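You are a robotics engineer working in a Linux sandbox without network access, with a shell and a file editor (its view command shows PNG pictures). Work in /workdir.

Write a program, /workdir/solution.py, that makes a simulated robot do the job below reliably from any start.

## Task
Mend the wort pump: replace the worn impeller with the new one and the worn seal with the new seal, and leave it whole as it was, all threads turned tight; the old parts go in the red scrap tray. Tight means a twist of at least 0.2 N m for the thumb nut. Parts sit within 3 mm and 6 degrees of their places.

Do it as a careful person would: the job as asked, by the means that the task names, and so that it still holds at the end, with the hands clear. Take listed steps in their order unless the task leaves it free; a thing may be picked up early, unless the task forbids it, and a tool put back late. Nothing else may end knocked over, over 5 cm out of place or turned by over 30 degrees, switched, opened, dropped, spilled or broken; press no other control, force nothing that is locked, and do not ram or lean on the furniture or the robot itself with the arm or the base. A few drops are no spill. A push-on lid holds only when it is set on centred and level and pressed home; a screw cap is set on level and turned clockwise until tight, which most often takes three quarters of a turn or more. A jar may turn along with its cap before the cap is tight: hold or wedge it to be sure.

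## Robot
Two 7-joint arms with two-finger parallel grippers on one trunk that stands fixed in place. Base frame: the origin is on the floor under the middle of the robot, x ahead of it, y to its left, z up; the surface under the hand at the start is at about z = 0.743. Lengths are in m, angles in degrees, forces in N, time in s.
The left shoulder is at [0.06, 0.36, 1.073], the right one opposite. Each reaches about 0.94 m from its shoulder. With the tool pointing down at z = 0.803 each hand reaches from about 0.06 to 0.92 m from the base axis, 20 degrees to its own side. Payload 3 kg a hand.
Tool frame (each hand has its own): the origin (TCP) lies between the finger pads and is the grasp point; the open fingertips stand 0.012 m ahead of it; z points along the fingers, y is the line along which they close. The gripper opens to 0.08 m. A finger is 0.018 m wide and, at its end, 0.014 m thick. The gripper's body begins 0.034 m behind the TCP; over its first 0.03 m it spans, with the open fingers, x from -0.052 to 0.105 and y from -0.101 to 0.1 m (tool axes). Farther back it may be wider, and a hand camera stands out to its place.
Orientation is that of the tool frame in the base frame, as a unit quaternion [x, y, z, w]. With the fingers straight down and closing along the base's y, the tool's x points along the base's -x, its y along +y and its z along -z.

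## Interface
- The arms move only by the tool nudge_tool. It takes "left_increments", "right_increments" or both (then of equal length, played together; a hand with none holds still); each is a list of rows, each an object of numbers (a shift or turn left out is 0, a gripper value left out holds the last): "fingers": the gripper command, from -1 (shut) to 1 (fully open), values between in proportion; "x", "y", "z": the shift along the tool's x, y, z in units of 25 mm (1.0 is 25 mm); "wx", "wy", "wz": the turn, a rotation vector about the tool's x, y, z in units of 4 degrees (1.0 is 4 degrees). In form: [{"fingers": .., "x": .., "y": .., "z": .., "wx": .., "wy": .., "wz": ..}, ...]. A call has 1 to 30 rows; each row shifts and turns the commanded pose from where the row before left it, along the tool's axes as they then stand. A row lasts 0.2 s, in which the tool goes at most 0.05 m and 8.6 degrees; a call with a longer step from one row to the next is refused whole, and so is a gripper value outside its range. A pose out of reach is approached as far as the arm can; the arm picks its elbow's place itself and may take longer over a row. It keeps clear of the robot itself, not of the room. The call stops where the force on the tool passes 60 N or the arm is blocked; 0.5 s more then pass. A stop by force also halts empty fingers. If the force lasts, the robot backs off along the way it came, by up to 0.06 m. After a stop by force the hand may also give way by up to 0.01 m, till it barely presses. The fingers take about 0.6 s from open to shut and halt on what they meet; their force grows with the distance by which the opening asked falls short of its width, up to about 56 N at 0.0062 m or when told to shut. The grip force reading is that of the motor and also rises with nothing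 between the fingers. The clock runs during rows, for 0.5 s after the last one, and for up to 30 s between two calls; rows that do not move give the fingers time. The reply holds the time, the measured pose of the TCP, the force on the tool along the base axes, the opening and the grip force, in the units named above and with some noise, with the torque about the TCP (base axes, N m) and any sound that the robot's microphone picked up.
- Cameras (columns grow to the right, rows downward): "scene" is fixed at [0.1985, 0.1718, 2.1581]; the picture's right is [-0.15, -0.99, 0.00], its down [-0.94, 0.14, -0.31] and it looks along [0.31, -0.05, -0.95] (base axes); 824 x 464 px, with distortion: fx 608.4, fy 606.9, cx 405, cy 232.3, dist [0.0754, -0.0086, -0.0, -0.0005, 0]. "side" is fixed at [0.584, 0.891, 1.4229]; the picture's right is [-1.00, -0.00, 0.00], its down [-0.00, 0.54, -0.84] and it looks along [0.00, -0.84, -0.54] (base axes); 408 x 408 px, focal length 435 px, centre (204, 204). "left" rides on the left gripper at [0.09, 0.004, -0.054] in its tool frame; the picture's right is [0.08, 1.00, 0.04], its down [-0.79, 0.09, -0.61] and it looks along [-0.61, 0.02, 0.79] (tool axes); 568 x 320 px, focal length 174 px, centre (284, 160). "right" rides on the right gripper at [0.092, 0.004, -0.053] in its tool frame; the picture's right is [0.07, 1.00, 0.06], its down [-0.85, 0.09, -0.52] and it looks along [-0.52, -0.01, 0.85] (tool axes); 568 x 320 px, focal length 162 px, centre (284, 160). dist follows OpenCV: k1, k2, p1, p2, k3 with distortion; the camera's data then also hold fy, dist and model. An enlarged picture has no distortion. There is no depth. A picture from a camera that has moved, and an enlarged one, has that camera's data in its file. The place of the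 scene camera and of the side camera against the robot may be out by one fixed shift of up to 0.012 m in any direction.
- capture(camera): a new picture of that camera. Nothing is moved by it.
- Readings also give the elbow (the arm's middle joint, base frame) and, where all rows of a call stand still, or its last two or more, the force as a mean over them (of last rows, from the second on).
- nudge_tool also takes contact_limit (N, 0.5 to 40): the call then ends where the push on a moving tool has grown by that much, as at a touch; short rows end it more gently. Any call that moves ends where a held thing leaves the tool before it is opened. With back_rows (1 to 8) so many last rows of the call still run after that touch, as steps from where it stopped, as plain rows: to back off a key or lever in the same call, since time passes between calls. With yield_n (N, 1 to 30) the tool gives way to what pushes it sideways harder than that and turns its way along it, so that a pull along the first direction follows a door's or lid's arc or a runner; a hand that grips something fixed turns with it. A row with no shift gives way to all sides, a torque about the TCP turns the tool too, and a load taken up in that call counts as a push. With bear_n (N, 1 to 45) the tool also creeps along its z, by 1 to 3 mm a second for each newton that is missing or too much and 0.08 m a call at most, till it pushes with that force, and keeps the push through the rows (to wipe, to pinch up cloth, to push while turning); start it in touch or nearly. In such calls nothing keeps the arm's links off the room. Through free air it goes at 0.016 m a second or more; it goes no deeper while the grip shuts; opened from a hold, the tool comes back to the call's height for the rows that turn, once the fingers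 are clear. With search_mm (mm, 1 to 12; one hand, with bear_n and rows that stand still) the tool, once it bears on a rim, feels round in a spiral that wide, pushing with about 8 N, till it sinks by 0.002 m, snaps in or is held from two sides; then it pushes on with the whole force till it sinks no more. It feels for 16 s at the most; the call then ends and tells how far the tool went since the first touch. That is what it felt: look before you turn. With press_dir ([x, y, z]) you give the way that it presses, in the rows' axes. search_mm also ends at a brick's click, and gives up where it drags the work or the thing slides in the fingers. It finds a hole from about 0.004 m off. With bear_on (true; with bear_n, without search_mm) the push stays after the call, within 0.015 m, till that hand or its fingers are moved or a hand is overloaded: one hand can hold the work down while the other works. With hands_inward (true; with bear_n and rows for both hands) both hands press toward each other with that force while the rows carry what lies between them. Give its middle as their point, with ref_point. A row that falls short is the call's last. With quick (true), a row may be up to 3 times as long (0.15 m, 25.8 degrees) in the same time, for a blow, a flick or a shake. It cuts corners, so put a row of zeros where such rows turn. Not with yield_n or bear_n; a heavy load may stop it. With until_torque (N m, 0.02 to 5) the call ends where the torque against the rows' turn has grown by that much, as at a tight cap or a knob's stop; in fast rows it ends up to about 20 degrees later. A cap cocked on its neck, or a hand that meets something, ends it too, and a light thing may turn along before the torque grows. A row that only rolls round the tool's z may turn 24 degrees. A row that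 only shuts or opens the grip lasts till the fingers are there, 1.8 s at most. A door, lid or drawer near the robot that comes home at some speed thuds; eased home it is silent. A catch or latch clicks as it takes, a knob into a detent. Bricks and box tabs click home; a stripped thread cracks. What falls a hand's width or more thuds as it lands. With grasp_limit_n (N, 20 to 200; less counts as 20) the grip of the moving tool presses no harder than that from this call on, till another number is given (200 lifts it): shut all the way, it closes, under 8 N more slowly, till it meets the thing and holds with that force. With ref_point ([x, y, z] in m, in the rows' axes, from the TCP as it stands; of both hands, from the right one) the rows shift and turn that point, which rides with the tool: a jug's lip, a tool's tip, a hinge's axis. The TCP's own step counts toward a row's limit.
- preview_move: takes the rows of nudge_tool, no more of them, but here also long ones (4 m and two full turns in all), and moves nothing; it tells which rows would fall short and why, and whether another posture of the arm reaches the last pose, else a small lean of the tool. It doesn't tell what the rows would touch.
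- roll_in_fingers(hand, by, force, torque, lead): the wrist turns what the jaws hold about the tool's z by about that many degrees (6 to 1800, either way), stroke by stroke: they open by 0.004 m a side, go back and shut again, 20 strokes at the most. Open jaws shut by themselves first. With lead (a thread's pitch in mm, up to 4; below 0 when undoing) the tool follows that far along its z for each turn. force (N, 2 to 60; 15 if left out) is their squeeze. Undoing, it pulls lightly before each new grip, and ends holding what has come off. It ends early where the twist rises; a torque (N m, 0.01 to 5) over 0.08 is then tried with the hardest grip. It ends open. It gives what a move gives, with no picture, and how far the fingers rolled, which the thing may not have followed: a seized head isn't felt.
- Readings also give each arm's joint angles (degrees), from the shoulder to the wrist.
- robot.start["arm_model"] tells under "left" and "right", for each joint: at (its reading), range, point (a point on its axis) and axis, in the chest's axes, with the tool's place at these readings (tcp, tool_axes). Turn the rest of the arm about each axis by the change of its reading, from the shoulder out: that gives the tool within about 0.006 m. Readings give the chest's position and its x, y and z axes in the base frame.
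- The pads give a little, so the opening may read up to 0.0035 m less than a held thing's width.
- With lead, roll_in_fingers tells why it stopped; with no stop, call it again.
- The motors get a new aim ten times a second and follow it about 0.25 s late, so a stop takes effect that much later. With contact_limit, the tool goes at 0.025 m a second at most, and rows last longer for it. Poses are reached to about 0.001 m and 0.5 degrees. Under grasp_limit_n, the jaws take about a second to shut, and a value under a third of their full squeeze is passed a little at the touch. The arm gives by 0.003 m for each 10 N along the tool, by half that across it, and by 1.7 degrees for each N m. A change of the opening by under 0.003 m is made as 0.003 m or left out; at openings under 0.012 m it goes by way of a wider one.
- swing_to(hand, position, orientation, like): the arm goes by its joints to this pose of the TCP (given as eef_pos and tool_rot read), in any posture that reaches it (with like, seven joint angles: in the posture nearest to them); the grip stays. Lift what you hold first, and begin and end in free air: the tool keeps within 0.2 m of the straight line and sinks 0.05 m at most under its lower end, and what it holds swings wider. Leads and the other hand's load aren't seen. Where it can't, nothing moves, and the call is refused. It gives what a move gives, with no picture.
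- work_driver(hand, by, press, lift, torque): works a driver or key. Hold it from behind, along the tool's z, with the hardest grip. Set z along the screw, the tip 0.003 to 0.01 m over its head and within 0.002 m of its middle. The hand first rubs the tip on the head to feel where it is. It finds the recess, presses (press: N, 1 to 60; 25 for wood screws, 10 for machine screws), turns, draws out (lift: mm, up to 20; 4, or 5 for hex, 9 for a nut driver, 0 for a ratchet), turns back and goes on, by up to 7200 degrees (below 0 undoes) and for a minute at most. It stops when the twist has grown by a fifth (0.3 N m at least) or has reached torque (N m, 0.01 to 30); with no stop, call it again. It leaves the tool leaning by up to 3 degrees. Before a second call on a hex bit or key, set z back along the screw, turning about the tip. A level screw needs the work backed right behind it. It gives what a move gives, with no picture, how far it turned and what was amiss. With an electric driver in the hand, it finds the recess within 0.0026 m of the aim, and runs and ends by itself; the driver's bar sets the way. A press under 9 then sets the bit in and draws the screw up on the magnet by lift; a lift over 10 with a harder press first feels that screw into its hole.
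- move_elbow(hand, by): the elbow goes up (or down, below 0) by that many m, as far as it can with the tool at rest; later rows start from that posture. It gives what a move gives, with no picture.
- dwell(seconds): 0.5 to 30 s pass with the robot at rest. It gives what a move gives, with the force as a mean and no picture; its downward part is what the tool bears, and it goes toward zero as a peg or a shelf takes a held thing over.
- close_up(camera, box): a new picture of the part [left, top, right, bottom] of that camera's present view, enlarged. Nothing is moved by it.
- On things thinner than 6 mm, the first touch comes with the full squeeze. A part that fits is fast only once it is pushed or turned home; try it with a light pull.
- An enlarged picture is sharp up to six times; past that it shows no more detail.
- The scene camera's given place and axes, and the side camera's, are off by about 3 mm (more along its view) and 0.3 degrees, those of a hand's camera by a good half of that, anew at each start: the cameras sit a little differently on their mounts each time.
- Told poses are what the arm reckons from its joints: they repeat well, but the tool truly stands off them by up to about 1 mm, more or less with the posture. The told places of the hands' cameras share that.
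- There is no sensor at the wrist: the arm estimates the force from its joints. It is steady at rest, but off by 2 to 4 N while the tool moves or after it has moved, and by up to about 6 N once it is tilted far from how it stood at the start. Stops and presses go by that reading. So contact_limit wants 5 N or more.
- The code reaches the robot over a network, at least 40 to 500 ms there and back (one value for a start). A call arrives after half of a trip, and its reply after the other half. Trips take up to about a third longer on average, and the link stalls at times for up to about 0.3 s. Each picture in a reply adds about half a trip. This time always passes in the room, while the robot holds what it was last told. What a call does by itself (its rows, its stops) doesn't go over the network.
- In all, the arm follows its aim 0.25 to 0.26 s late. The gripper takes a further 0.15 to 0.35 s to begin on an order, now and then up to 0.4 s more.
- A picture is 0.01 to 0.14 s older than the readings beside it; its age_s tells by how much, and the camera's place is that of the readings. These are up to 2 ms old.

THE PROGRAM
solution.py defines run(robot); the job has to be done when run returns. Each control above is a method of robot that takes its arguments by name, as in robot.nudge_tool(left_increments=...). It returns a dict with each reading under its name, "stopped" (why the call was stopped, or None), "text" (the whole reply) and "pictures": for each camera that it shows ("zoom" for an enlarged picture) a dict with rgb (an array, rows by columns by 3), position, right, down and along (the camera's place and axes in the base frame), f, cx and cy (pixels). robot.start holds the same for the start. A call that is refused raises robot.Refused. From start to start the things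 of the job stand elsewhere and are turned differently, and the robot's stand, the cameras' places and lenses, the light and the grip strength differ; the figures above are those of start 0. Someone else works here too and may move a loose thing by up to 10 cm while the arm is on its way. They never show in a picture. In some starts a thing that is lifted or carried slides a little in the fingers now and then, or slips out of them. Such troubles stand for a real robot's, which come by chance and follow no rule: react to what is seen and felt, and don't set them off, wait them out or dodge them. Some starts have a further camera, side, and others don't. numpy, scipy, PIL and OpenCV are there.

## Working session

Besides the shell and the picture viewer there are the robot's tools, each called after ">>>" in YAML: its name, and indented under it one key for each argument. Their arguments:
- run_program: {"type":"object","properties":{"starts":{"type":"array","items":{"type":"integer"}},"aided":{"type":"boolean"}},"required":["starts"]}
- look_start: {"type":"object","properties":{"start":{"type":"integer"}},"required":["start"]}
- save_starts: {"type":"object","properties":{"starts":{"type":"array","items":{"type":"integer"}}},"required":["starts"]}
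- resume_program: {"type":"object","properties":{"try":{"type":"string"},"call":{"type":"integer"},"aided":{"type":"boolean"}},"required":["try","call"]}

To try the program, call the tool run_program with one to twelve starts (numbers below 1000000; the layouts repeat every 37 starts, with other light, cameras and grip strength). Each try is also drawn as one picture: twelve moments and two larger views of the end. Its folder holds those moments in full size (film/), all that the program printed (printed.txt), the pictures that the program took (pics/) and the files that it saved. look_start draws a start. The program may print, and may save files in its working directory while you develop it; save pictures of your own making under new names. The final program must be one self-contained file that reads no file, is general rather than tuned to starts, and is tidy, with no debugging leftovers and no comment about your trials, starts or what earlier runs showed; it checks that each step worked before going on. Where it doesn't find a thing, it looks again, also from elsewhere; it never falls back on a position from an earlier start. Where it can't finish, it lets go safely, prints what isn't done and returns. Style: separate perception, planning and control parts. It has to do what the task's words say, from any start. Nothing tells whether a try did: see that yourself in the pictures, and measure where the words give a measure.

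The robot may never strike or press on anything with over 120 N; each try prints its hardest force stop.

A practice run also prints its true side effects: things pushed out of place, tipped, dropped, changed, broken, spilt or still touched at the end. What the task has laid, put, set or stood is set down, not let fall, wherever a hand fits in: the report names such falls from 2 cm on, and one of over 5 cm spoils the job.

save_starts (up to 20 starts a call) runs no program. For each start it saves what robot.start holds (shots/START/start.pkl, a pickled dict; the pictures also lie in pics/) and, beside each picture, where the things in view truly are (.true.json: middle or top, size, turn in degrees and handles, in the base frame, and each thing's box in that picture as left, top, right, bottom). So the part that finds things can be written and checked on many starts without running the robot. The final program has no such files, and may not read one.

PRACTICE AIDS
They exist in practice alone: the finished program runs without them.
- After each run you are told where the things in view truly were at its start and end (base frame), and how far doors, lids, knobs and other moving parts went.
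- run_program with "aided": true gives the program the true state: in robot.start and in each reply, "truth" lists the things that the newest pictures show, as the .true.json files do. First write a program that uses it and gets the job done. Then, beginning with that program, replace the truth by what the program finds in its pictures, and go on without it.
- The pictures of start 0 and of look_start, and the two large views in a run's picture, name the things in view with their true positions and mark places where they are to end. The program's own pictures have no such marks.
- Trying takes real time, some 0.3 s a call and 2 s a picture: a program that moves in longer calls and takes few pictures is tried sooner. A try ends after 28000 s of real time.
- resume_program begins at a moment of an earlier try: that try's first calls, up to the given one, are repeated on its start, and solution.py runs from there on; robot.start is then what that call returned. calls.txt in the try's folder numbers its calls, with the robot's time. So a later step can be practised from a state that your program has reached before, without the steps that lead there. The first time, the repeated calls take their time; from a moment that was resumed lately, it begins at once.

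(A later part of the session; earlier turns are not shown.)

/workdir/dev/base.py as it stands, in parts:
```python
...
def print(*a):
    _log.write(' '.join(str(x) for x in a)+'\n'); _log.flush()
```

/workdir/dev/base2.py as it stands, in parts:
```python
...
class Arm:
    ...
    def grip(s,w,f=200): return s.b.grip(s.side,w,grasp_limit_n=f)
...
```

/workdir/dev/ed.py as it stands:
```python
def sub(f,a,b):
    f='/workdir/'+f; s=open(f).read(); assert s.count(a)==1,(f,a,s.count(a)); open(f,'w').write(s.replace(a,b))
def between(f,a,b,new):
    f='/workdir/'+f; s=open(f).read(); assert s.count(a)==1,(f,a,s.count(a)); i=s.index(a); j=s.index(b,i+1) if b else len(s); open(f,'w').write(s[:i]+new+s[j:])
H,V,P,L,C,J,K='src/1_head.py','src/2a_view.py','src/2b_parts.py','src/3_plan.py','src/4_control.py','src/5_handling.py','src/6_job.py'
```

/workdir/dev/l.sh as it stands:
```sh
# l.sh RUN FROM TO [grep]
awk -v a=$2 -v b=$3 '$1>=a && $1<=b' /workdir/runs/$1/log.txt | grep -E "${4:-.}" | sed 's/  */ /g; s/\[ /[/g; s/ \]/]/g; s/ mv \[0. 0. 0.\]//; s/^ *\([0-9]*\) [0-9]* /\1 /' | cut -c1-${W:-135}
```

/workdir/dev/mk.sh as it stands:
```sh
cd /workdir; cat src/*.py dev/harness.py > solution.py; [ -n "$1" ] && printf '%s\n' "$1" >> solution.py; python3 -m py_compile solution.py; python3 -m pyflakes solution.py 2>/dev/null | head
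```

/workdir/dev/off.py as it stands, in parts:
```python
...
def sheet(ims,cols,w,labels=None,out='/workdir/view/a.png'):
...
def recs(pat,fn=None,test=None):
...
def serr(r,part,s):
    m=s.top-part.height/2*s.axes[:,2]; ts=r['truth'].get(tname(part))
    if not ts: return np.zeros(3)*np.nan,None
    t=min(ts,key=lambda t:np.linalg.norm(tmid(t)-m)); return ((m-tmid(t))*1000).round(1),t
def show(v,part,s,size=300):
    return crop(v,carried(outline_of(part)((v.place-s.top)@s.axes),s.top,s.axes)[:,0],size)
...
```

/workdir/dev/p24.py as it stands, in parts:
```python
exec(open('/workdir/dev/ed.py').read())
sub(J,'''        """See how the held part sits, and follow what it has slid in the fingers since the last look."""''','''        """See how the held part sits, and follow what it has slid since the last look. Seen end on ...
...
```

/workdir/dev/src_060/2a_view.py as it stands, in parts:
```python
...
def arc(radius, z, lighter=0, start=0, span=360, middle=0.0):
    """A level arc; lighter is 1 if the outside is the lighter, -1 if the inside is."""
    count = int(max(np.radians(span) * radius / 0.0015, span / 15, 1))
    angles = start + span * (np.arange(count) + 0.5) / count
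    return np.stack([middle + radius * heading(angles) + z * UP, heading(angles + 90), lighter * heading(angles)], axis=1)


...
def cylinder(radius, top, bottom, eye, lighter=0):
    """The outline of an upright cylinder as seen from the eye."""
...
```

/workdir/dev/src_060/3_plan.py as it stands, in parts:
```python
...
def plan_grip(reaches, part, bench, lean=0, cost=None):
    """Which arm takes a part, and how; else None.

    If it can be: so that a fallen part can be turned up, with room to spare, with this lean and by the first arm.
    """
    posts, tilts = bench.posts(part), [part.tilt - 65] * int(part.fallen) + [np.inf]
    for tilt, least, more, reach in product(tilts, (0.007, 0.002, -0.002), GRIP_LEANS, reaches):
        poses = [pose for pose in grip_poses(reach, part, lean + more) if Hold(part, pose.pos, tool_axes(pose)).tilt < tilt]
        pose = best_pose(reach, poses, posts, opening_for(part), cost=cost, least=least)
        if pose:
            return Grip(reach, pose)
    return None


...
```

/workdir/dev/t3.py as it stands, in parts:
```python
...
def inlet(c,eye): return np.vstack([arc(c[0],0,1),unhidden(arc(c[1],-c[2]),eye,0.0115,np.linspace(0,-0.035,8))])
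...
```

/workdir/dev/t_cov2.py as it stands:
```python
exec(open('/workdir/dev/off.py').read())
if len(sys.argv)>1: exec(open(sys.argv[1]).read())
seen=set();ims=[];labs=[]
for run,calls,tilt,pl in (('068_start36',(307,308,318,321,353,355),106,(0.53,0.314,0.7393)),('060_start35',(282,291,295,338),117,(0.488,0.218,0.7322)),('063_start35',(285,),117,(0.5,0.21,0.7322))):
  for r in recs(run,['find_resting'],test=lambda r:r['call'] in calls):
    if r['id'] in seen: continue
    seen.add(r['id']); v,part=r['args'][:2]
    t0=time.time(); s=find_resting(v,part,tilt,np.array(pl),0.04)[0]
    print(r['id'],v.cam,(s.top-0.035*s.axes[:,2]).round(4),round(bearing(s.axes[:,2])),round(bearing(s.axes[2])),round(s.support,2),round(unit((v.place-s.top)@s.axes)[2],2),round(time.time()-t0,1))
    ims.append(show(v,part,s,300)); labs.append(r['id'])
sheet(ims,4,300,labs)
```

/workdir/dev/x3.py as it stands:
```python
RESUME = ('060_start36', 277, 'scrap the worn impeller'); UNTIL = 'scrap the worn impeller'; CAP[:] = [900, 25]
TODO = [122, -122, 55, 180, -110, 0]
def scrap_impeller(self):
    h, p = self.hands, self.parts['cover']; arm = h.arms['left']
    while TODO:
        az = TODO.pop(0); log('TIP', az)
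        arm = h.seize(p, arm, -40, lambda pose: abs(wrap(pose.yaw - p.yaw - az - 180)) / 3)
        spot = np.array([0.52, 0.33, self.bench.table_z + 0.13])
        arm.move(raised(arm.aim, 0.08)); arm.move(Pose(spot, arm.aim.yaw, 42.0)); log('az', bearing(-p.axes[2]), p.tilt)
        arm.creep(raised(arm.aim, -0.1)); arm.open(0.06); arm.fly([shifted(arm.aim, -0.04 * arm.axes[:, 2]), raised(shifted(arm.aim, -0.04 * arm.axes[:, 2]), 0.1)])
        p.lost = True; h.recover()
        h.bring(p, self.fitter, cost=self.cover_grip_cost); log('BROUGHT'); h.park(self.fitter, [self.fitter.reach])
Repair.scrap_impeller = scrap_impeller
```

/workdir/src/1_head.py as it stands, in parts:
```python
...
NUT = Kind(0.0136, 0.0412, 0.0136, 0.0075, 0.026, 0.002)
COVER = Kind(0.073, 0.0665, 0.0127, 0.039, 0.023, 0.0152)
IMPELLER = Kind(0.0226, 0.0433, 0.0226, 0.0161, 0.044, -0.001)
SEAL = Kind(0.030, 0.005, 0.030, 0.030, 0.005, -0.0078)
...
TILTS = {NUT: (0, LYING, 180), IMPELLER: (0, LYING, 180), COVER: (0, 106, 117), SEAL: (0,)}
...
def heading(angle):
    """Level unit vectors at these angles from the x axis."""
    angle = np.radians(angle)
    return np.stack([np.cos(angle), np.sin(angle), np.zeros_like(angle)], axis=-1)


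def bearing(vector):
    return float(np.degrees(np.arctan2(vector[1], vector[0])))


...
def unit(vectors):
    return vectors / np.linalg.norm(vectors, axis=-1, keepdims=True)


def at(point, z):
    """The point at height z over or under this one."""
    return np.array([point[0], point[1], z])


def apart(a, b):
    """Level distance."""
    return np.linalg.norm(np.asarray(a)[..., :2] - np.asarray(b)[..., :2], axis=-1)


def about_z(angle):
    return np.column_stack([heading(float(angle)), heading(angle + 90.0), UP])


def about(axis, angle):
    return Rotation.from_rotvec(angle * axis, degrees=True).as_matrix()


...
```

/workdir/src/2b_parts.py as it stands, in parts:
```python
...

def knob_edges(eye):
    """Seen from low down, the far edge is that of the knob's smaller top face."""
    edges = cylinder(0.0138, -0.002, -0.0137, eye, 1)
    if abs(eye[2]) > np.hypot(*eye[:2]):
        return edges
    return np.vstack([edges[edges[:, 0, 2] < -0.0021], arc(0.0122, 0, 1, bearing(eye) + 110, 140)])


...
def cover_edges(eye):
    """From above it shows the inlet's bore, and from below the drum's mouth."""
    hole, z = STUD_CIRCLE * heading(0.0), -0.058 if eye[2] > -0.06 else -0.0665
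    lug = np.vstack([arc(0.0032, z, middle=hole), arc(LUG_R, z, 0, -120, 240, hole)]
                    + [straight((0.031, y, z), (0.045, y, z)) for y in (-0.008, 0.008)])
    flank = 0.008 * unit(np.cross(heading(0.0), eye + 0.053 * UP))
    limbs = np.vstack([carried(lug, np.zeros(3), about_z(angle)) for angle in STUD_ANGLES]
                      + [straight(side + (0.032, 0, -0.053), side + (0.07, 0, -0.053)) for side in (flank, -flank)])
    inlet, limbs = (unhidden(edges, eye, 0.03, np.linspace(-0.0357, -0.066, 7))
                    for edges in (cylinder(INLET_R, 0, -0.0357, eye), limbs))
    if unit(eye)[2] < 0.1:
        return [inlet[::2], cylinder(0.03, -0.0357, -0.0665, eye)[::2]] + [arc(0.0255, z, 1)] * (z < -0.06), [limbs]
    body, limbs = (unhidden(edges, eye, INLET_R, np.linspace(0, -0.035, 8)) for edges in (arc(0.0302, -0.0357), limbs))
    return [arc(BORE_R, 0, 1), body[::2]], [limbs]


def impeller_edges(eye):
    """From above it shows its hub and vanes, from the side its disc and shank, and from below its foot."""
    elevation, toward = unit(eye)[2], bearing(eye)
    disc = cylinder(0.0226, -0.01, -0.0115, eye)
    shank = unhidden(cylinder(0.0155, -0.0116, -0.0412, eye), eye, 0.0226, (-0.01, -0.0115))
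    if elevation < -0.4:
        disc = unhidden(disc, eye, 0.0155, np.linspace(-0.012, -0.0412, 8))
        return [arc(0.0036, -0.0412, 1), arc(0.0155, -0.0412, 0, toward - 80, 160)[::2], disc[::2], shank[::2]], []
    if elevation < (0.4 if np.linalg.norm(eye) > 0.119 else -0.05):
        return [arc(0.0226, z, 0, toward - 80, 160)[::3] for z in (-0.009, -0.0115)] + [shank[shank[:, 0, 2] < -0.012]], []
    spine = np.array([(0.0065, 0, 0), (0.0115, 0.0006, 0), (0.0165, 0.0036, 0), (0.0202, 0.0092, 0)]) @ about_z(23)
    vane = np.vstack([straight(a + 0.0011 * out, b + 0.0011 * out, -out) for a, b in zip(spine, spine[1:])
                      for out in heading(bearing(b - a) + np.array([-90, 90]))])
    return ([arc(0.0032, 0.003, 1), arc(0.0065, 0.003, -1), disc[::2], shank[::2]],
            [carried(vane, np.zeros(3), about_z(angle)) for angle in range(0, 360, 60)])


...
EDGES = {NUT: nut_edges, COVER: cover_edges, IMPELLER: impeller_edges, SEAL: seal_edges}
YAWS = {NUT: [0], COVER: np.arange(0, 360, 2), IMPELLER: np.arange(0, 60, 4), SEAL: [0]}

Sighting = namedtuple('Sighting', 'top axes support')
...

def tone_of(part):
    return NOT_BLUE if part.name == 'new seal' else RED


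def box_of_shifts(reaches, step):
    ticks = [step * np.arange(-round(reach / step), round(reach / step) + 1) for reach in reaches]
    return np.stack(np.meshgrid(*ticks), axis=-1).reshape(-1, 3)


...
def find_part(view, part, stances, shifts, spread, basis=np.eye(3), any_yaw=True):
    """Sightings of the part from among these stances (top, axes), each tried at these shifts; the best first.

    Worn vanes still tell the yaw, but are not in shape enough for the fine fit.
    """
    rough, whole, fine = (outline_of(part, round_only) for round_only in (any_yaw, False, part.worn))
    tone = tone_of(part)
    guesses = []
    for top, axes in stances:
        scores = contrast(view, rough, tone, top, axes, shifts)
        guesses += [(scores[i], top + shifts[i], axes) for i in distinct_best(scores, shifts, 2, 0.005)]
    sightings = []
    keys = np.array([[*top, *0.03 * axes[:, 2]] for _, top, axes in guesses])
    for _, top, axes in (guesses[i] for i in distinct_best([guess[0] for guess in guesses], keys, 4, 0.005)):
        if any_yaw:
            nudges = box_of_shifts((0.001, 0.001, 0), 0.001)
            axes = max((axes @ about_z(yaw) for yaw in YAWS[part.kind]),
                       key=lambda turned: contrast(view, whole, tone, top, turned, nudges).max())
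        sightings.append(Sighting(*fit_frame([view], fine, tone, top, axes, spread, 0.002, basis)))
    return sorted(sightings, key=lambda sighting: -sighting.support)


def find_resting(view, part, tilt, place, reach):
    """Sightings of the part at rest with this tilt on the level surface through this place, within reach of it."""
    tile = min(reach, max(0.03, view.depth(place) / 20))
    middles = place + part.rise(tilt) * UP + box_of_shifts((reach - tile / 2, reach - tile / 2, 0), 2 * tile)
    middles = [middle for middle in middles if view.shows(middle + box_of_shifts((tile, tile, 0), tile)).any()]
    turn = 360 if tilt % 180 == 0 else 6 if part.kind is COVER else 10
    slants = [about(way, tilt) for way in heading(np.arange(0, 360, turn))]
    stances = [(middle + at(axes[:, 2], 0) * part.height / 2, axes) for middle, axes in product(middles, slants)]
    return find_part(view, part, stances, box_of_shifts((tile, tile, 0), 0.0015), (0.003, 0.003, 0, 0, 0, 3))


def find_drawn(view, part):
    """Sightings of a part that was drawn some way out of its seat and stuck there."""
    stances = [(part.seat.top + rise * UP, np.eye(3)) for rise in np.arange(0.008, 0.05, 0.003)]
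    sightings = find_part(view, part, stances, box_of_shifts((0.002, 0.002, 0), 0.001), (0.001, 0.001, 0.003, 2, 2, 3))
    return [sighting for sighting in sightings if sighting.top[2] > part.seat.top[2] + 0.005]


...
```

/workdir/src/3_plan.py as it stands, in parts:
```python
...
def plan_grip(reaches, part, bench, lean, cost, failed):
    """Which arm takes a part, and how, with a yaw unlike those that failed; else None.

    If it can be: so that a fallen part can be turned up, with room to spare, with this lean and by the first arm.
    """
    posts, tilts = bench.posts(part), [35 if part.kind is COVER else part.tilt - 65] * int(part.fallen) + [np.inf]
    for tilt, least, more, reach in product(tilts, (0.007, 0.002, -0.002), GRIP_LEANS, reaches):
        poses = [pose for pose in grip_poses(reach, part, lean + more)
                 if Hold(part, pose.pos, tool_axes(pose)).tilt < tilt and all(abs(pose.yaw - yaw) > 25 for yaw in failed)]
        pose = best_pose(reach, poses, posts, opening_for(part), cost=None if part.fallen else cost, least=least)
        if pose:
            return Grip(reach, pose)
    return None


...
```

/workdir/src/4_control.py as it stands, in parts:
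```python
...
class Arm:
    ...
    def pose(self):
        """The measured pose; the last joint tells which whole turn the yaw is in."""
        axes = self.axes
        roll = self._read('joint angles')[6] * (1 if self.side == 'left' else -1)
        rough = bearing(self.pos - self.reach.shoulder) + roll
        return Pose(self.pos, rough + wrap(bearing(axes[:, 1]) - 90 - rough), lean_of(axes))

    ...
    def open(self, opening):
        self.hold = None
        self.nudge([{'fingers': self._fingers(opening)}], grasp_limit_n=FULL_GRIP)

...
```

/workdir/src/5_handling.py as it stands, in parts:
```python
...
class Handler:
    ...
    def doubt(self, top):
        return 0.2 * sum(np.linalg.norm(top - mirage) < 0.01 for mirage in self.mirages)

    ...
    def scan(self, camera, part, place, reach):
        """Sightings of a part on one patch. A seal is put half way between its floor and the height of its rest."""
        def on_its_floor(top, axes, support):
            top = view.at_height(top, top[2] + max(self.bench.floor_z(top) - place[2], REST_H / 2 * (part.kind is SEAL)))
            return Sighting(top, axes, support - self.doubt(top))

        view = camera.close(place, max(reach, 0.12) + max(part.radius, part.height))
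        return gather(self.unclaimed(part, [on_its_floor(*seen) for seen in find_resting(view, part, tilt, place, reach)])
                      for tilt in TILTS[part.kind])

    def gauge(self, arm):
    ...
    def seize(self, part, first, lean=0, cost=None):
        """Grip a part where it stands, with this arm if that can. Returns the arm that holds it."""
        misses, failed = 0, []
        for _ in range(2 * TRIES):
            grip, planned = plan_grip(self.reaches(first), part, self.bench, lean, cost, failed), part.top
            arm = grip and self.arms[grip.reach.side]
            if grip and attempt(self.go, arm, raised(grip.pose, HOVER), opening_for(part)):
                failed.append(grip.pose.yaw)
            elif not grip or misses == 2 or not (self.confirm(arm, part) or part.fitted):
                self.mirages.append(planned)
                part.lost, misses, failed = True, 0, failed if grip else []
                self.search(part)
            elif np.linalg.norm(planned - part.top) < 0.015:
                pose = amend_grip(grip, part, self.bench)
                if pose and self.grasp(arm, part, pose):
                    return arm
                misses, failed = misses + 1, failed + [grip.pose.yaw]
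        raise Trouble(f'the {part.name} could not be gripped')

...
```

View /workdir/view/a.png

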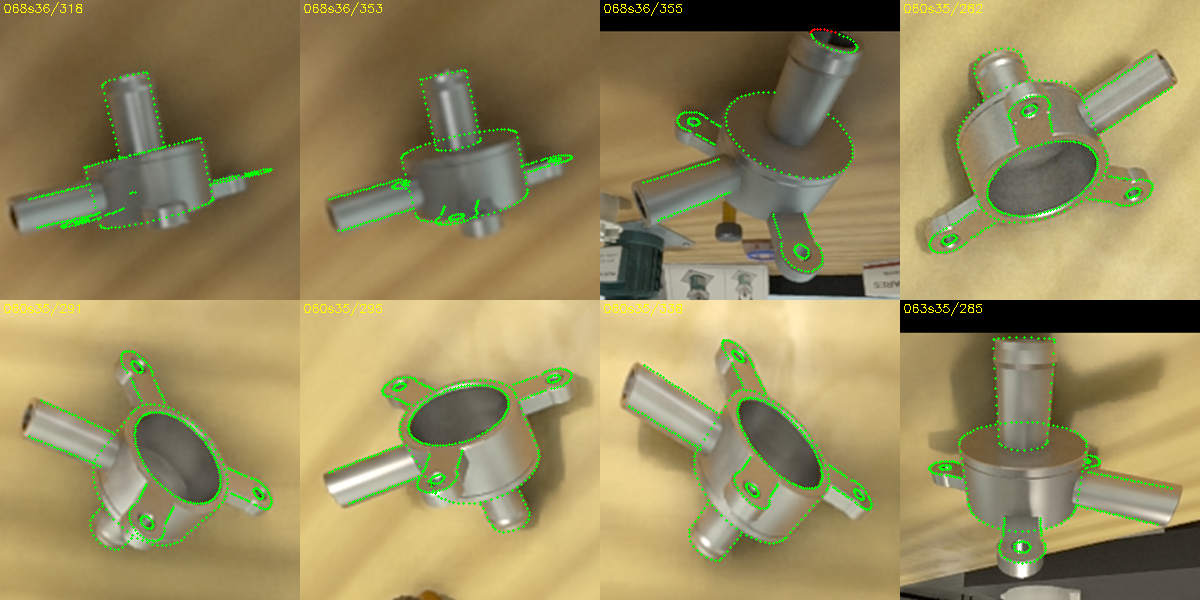

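```bash
cd /workdir && python3 - <<'E'
exec(open('/workdir/dev/ed.py').read())
between(P,"    turn = 360 if tilt % 180","def find_drawn",'''    turn, play = (360, 0) if tilt % 180 == 0 else (6, 3) if part.kind is COVER else (10, 0)
    slants = [about_z(way) @ about(heading(90.0), -tilt) for way in range(0, 360, turn)]
    stances = [(middle + at(axes[:, 2], 0) * part.height / 2, axes) for middle, axes in product(middles, slants)]
    return find_part(view, part, stances, box_of_shifts((tile, tile, 0), 0.0015), (0.003, 0.003, play / 2000, play, play, 3))


''')
sub(P,"""            axes = max((axes @ about_z(yaw) for yaw in YAWS[part.kind]),""","""            axes = max((axes @ about_z(yaw) for yaw in yaws_of(part, axes)),""")
sub(P,"YAWS = {NUT: [0], COVER: np.arange(0, 360, 2), IMPELLER: np.arange(0, 60, 4), SEAL: [0]}\n","")
sub(P,"def tone_of(part):",'''def yaws_of(part, axes):
    """The turns about its own axis that are worth trying. A fallen cover has one of the lugs beside its outlet on top."""
    if part.kind is COVER:
        return range(0, 360, 2) if axes[2, 2] > 0 else (-61, 61)
    return range(0, 60, 4) if part.kind is IMPELLER else (0,)


def tone_of(part):''')
sub(P,"""    if unit(eye)[2] < 0.1:
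        return [inlet[::2], cylinder(0.03, -0.0357, -0.0665, eye)[::2]] + [arc(0.0255, z, 1)] * (z < -0.06), [limbs]""","""    if unit(eye)[2] < 0.1:
        return [inlet[::2], cylinder(0.03, -0.0357, -0.0665, eye)[::2]] + [arc(0.0255, z, 1)] * (z < -0.06), [limbs[::3]]""")
E
python3 dev/t_cov2.py
```

```text
068s36/318 left [0.535  0.3138 0.7679] 137 58 0.74 -0.13 0.7
068s36/353 left [0.5351 0.3141 0.7675] 136 57 0.71 0.04 0.8
068s36/355 left [0.5352 0.3151 0.7692] 137 58 0.81 0.25 0.7
060s35/282 scene [0.5012 0.2099 0.7572] -23 -65 0.83 -0.61 1.3
060s35/291 left [0.5009 0.2104 0.7588] -23 -65 0.86 -0.68 0.7
060s35/295 left [0.4998 0.2094 0.757 ] -23 -66 0.87 -0.58 0.8
060s35/338 left [0.5007 0.2103 0.7567] -24 -64 0.87 -0.54 0.7
063s35/285 left [0.4987 0.2121 0.7597] -24 -65 0.74 0.03 0.8
```

```bash
cd /workdir && python3 - <<'E'
exec(open('/workdir/dev/ed.py').read())
sub(P,"play / 2000","play / 5000")
sub(J,"""                      for tilt in TILTS[part.kind])
""","""                      for tilt in (TILTS[part.kind] if reach < 0.1 or apart(place, part.top) < 0.3 else (0,)))
""")
E
sed -i 's/TODO = .*/TODO = [-122, 55, 122, 180, 0]/; s/\[900, 25\]/[900, 12]/' dev/x3.py; sh dev/mk.sh "$(cat dev/x3.py)"
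```

```text
(no output)
```

>>> resume_program:
  try: "060_start36"
  call: 277
  aided: true

```text
start 36: the program ran to its end; ended at 1140 s after 156 calls; force stops 0; side effects: none; picture: runs/069_start36/film.png
truly, at the start (base frame, m): new impeller middle [0.577, 0.106, 0.761], turned -85.0 degrees; new seal middle [0.832, 0.177, 0.759], turned -22.0 degrees; pump cover middle [0.691, 0.013, 0.908], turned -100.0 degrees; thumb nut middle [0.733, -0.01, 0.904], turned -100.0 degrees; thumb nut middle [0.7, 0.068, 0.905], turned 25.0 degrees; thumb nut middle [0.643, 0.006, 0.904], turned -100.0 degrees; worn seal middle [0.692, 0.019, 0.873], turned -100.0 degrees; scrap tray top [0.559, -0.249, 0.744], turned -114.0 degrees
truly, at the end (base frame, m): new impeller middle [0.577, 0.106, 0.761], turned -85.0 degrees; new seal middle [0.832, 0.177, 0.759], turned -22.0 degrees; pump cover middle [0.52, 0.311, 0.767], turned -140.0 degrees; thumb nut middle [0.65, 0.216, 0.76], turned -52.0 degrees; thumb nut middle [0.501, -0.04, 0.76], turned -169.0 degrees; thumb nut middle [0.471, 0.066, 0.76], turned -69.0 degrees; worn impeller middle [0.692, 0.019, 0.872], turned -100.0 degrees; worn seal middle [0.692, 0.019, 0.873], turned -100.0 degrees; scrap tray top [0.559, -0.249, 0.744], turned -114.0 degrees
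Setback: the cover was not found.
Not done: scrap the worn impeller.
```

```bash
cd /workdir; W=150 sh dev/l.sh 069_start36 0 999 | head -40; python3 - <<'E'
exec(open('/workdir/dev/off.py').read())
ims=[];labs=[]
for r in recs('069_start36',['find_resting'],test=lambda r:290<r['call']<312):
    v,part,tilt,place,reach=r['args']
    if tilt and apart(place,(0.52,0.311))<0.06:
        s=r['out'][0]; print(r['id'],v.cam,tilt,place,serr(r,part,s)[0],round(bearing(s.axes[2])),round(s.support,2))
        if tilt==117: ims.append(show(v,part,s,300)); labs.append(r['call'])
sheet(ims[:4],4,300,labs)
E
```

```text
277 ===== scrap the worn impeller
277 TIP -122
279 accept True cover [0.485 0.245 0.773] tilt 0/0 ERR [0.2 -1. 0.6] dy 0.1 mv [-0.2 0.5 0.] confirm 0.94
283 gauge l y-40 l-40 w22.5 cover [0.485 0.244 0.773] tilt 0/0 ERR [0.2 -1.8 0.6] dy 0.3 sup 0.88
283 grasp True l y-40 l-40 w22.5 cover [0.485 0.244 0.773] tilt 0/0 ERR [0.2 -1.8 0.6] dy 0.3 
285 !SLID pump cover [-10.7 1.3 14.5] [-12.9 -4.5 12.2] tilt 0 81
285 az -119.8598667031641 81.56868426503146
295 accept True cover [0.522 0.315 0.764] tilt 117/118 ERR [1.7 4. -2.7] dy 1.0 mv [-10.6 -7.3 -37.3] search 0.83
298 accept False cover [0.522 0.315 0.764] tilt 117/118 ERR [1.7 4. -2.7] dy 1.0 confirm 0.00
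307 accept False cover [0.522 0.315 0.764] tilt 117/118 ERR [1.7 4. -2.7] dy 1.0 search 0.00
319 accept False cover [0.522 0.315 0.764] tilt 117/118 ERR [1.7 4. -2.7] dy 1.0 search 0.00
342 accept False cover [0.522 0.315 0.764] tilt 117/118 ERR [1.7 4. -2.7] dy 1.0 search 0.00
428 accept False cover [0.522 0.315 0.764] tilt 117/118 ERR [1.7 4. -2.7] dy 1.0 search 0.00
428 TROUBLE the cover was not found
069s36/295 scene 106 [0.528  0.294  0.7401] [ 2.5  1.8 -0.5] 61 0.47
069s36/295 scene 117 [0.528  0.294  0.7401] [ 1.7  4.  -2.7] 64 0.83
069s36/298 left 117 [0.5217 0.315  0.7384] [ 3.9  3.9 -0.7] 57 0.5
069s36/298 left 106 [0.5217 0.315  0.7384] [ 21.9 -21.5  -2.5] 62 0.43
069s36/303 scene 106 [0.524  0.294  0.7401] [  6.8 -15.5   0.7] -60 0.43
069s36/303 scene 117 [0.524  0.294  0.7401] [ 1.3  3.5 -1.3] 64 0.83
069s36/310 left 106 [0.524  0.294  0.7401] [ 3.9  3.6 -3.2] -65 0.65
069s36/310 left 117 [0.524  0.294  0.7401] [ 5.  4. -5.] 59 0.72
```

View /workdir/view/a.png

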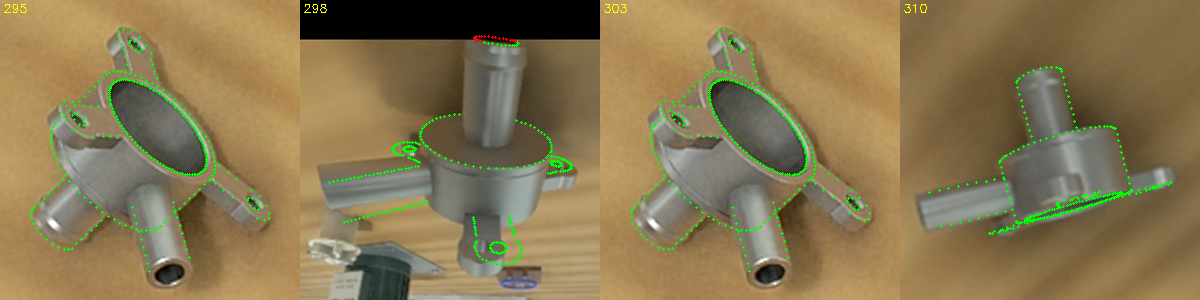

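```bash
cd /workdir && python3 - <<'E'
exec(open('/workdir/dev/ed.py').read())
sub(P,"    if unit(eye)[2] < 0.1:\n","    if side_on(eye):\n")
sub(P,"    if elevation < (0.4 if np.linalg.norm(eye) > 0.119 else -0.05):\n","    if side_on(eye):\n")
sub(P,"    elevation, toward = unit(eye)[2], bearing(eye)\n    disc = cylinder(0.0226, -0.01, -0.0115, eye)","    toward, disc = bearing(eye), cylinder(0.0226, -0.01, -0.0115, eye)")
sub(P,"    if elevation < -0.4:","    if unit(eye)[2] < -0.4:")
sub(P,"def knob_edges(eye):",'''def side_on(eye):
    """Whether the eye is too low to make out a part's top. From as near as the holding hand, less height will do."""
    return unit(eye)[2] < (0.4 if np.linalg.norm(eye) > 0.119 else -0.05)


def knob_edges(eye):''')
sub(J,"return 0.2 * sum(np.linalg","return 0.1 * sum(np.linalg")
sub(J,"True, 0, failed if grip else []","True, 0, failed + [grip.pose.yaw] if grip else []")
E
sed -i "s/for run,calls,tilt,pl in (/for run,calls,tilt,pl in (('069_start36',(298,310),117,(0.52,0.314,0.7401)),/" dev/t_cov2.py; python3 dev/t_cov2.py; sh dev/mk.sh "$(cat dev/x3.py)"
```

```text
069s36/298 left [0.5259 0.3134 0.7668] 143 58 0.56 0.11 0.9
069s36/310 left [0.5257 0.313  0.7667] 143 62 0.73 -0.32 0.9
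068s36/318 left [0.5351 0.3143 0.7688] 137 59 0.72 -0.14 0.8
068s36/353 left [0.5352 0.3142 0.7674] 137 58 0.72 0.04 0.8
068s36/355 left [0.5352 0.3151 0.7691] 137 58 0.81 0.25 0.9
060s35/282 scene [0.5011 0.2101 0.7594] -23 -65 0.83 -0.6 1.3
060s35/291 left [0.5008 0.2103 0.7592] -23 -65 0.87 -0.68 0.8
060s35/295 left [0.4999 0.2097 0.7579] -23 -65 0.88 -0.58 0.8
060s35/338 left [0.5007 0.2103 0.7573] -24 -64 0.87 -0.54 0.8
063s35/285 left [0.4987 0.2121 0.7597] -24 -65 0.74 0.03 0.8
```

>>> resume_program:
  try: "060_start36"
  call: 277
  aided: true

```text
start 36: the program ran to its end; ended at 1175 s after 165 calls; force stops 0; side effects: none; picture: runs/070_start36/film.png
truly, at the start (base frame, m): new impeller middle [0.577, 0.106, 0.761], turned -85.0 degrees; new seal middle [0.832, 0.177, 0.759], turned -22.0 degrees; pump cover middle [0.691, 0.013, 0.908], turned -100.0 degrees; thumb nut middle [0.733, -0.01, 0.904], turned -100.0 degrees; thumb nut middle [0.7, 0.068, 0.905], turned 25.0 degrees; thumb nut middle [0.643, 0.006, 0.904], turned -100.0 degrees; worn seal middle [0.692, 0.019, 0.873], turned -100.0 degrees; scrap tray top [0.559, -0.249, 0.744], turned -114.0 degrees
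truly, at the end (base frame, m): new impeller middle [0.577, 0.106, 0.761], turned -85.0 degrees; new seal middle [0.832, 0.177, 0.759], turned -22.0 degrees; pump cover middle [0.528, 0.315, 0.771], turned -140.0 degrees; thumb nut middle [0.65, 0.216, 0.76], turned -52.0 degrees; thumb nut middle [0.501, -0.04, 0.76], turned -169.0 degrees; thumb nut middle [0.471, 0.066, 0.76], turned -69.0 degrees; worn impeller middle [0.692, 0.019, 0.872], turned -100.0 degrees; worn seal middle [0.692, 0.019, 0.873], turned -100.0 degrees; scrap tray top [0.559, -0.249, 0.744], turned -114.0 degrees
Setback: the cover was not found.
Not done: scrap the worn impeller.
```

```bash
cd /workdir; W=150 sh dev/l.sh 070_start36 285 999 | head -40; python3 - <<'E'
exec(open('/workdir/dev/off.py').read())
ims=[];labs=[]
for r in recs('070_start36',['find_resting','find_changes'],test=lambda r:290<r['call']<325):
    if r['fn']=='find_changes': print(r['id'],r['out'][:,:2].round(3).tolist()); continue
    v,part,tilt,place,reach=r['args']
    if tilt and apart(place,(0.52,0.311))<0.09:
        s=r['out'][0]; print(r['id'],v.cam,tilt,place,serr(r,part,s)[0],round(bearing(s.axes[2])),round(s.support,2))
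        if tilt==106: ims.append(show(v,part,s,300)); labs.append(r['call'])
sheet(ims[:4],4,300,labs)
E
```

```text
285 !SLID pump cover [-10.9 0.9 14.2] [-13.2 -4.6 11.7] tilt 0 82
285 az -119.5153786123788 82.07878125778892
295 accept True cover [0.532 0.32 0.762] tilt 106/106 ERR [3.5 5.3 -9.3] dy 0.6 mv [-1.2 0.1 -33.4] search 0.79
298 accept False cover [0.532 0.32 0.762] tilt 106/106 ERR [3.5 5.3 -9.3] dy 0.6 confirm 0.00
307 accept True cover [0.531 0.32 0.762] tilt 106/106 ERR [3.5 5.1 -8.9] dy 0.6 mv [-0.1 -0.1 0.4] search 0.69
312 accept False cover [0.531 0.32 0.762] tilt 106/106 ERR [3.5 5.1 -8.9] dy 0.6 search 0.00
327 accept False cover [0.531 0.32 0.762] tilt 106/106 ERR [3.5 5.1 -8.9] dy 0.6 search 0.00
350 accept False cover [0.531 0.32 0.762] tilt 106/106 ERR [3.5 5.1 -8.9] dy 0.6 search 0.00
437 accept False cover [0.531 0.32 0.762] tilt 106/106 ERR [3.5 5.1 -8.9] dy 0.6 search 0.00
437 TROUBLE the cover was not foundTraceback (most recent call last):
  File "<stdin>", line 3, in <module>
  File "<string>", line 73, in recs
  File "<string>", line 62, in unplain
  File "<string>", line 62, in <genexpr>
  File "<string>", line 54, in unplain
KeyError: 30
```

View /workdir/view/a.png

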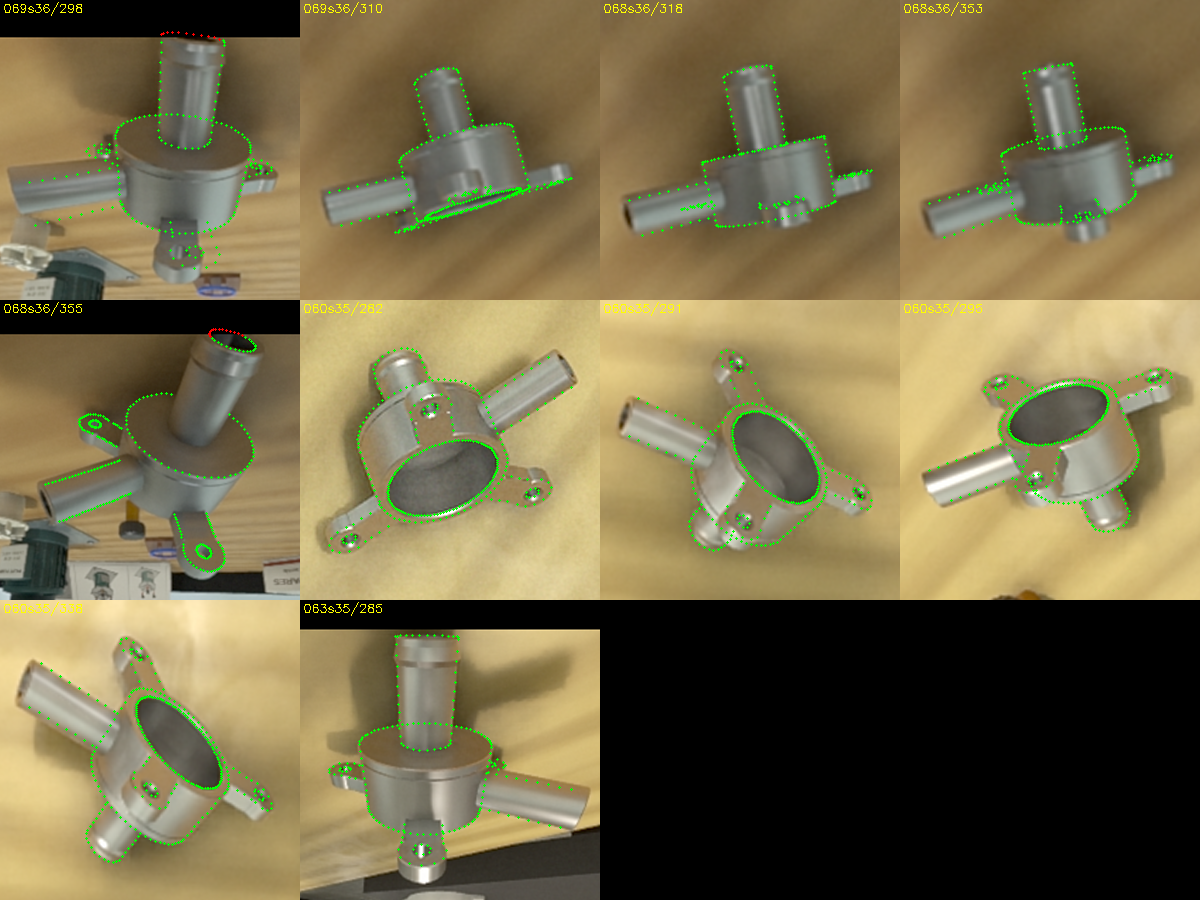

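```bash
cd /workdir && python3 - <<'E'
exec(open('/workdir/dev/ed.py').read())
sub(P,"play / 5000","0")
sub(P,"else (-61, 61)","else (-65, -58, -51, 51, 58, 65)")
sub(L,'''    """Which arm takes a part, and how, with a yaw unlike those that failed; else None.

    If it can be: so that a fallen part can be turned up, with room to spare, with this lean and by the first arm.
''','''    """Which arm takes a part, and how; else None.

    If it can be: with a yaw unlike those that failed, so that a fallen part can be turned up, with room to spare,
    with this lean and by the first arm.
''')
sub(L,"for tilt, least, more, reach in product(tilts,","for shunned, tilt, least, more, reach in product((failed, []), tilts,")
sub(L,"> 25 for yaw in failed)]","> 25 for yaw in shunned)]")
E
sed -i "s/for run,calls,tilt,pl in (/for run,calls,tilt,pl in (('070_start36',(295,298),106,(0.53,0.314,0.7401)),/; s/0.7393/0.7401/" dev/t_cov2.py; python3 dev/t_cov2.py
```

```text
070s36/295 scene [0.5318 0.3166 0.7682] 141 56 0.77 -0.32 1.5
070s36/298 left [0.534  0.3169 0.7688] 140 58 0.74 0.16 0.9
069s36/298 left [0.5251 0.3139 0.7675] 143 65 0.76 0.11 0.9
069s36/310 left [0.5255 0.3132 0.7673] 143 65 0.73 -0.32 0.8
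068s36/318 left [0.5352 0.3143 0.7689] 137 59 0.72 -0.14 0.8
068s36/353 left [0.5346 0.3142 0.7687] 137 62 0.68 0.03 0.8
068s36/355 left [0.5353 0.3151 0.769 ] 137 58 0.81 0.25 0.9
060s35/282 scene [0.5011 0.2103 0.7602] -23 -65 0.84 -0.6 1.3
060s35/291 left [0.5008 0.2103 0.7601] -23 -65 0.86 -0.68 0.8
060s35/295 left [0.5001 0.2105 0.76  ] -23 -64 0.86 -0.58 0.9
060s35/338 left [0.5009 0.2101 0.7598] -24 -64 0.86 -0.53 0.8
063s35/285 left [0.4993 0.2118 0.7606] -24 -65 0.74 0.03 0.8
```

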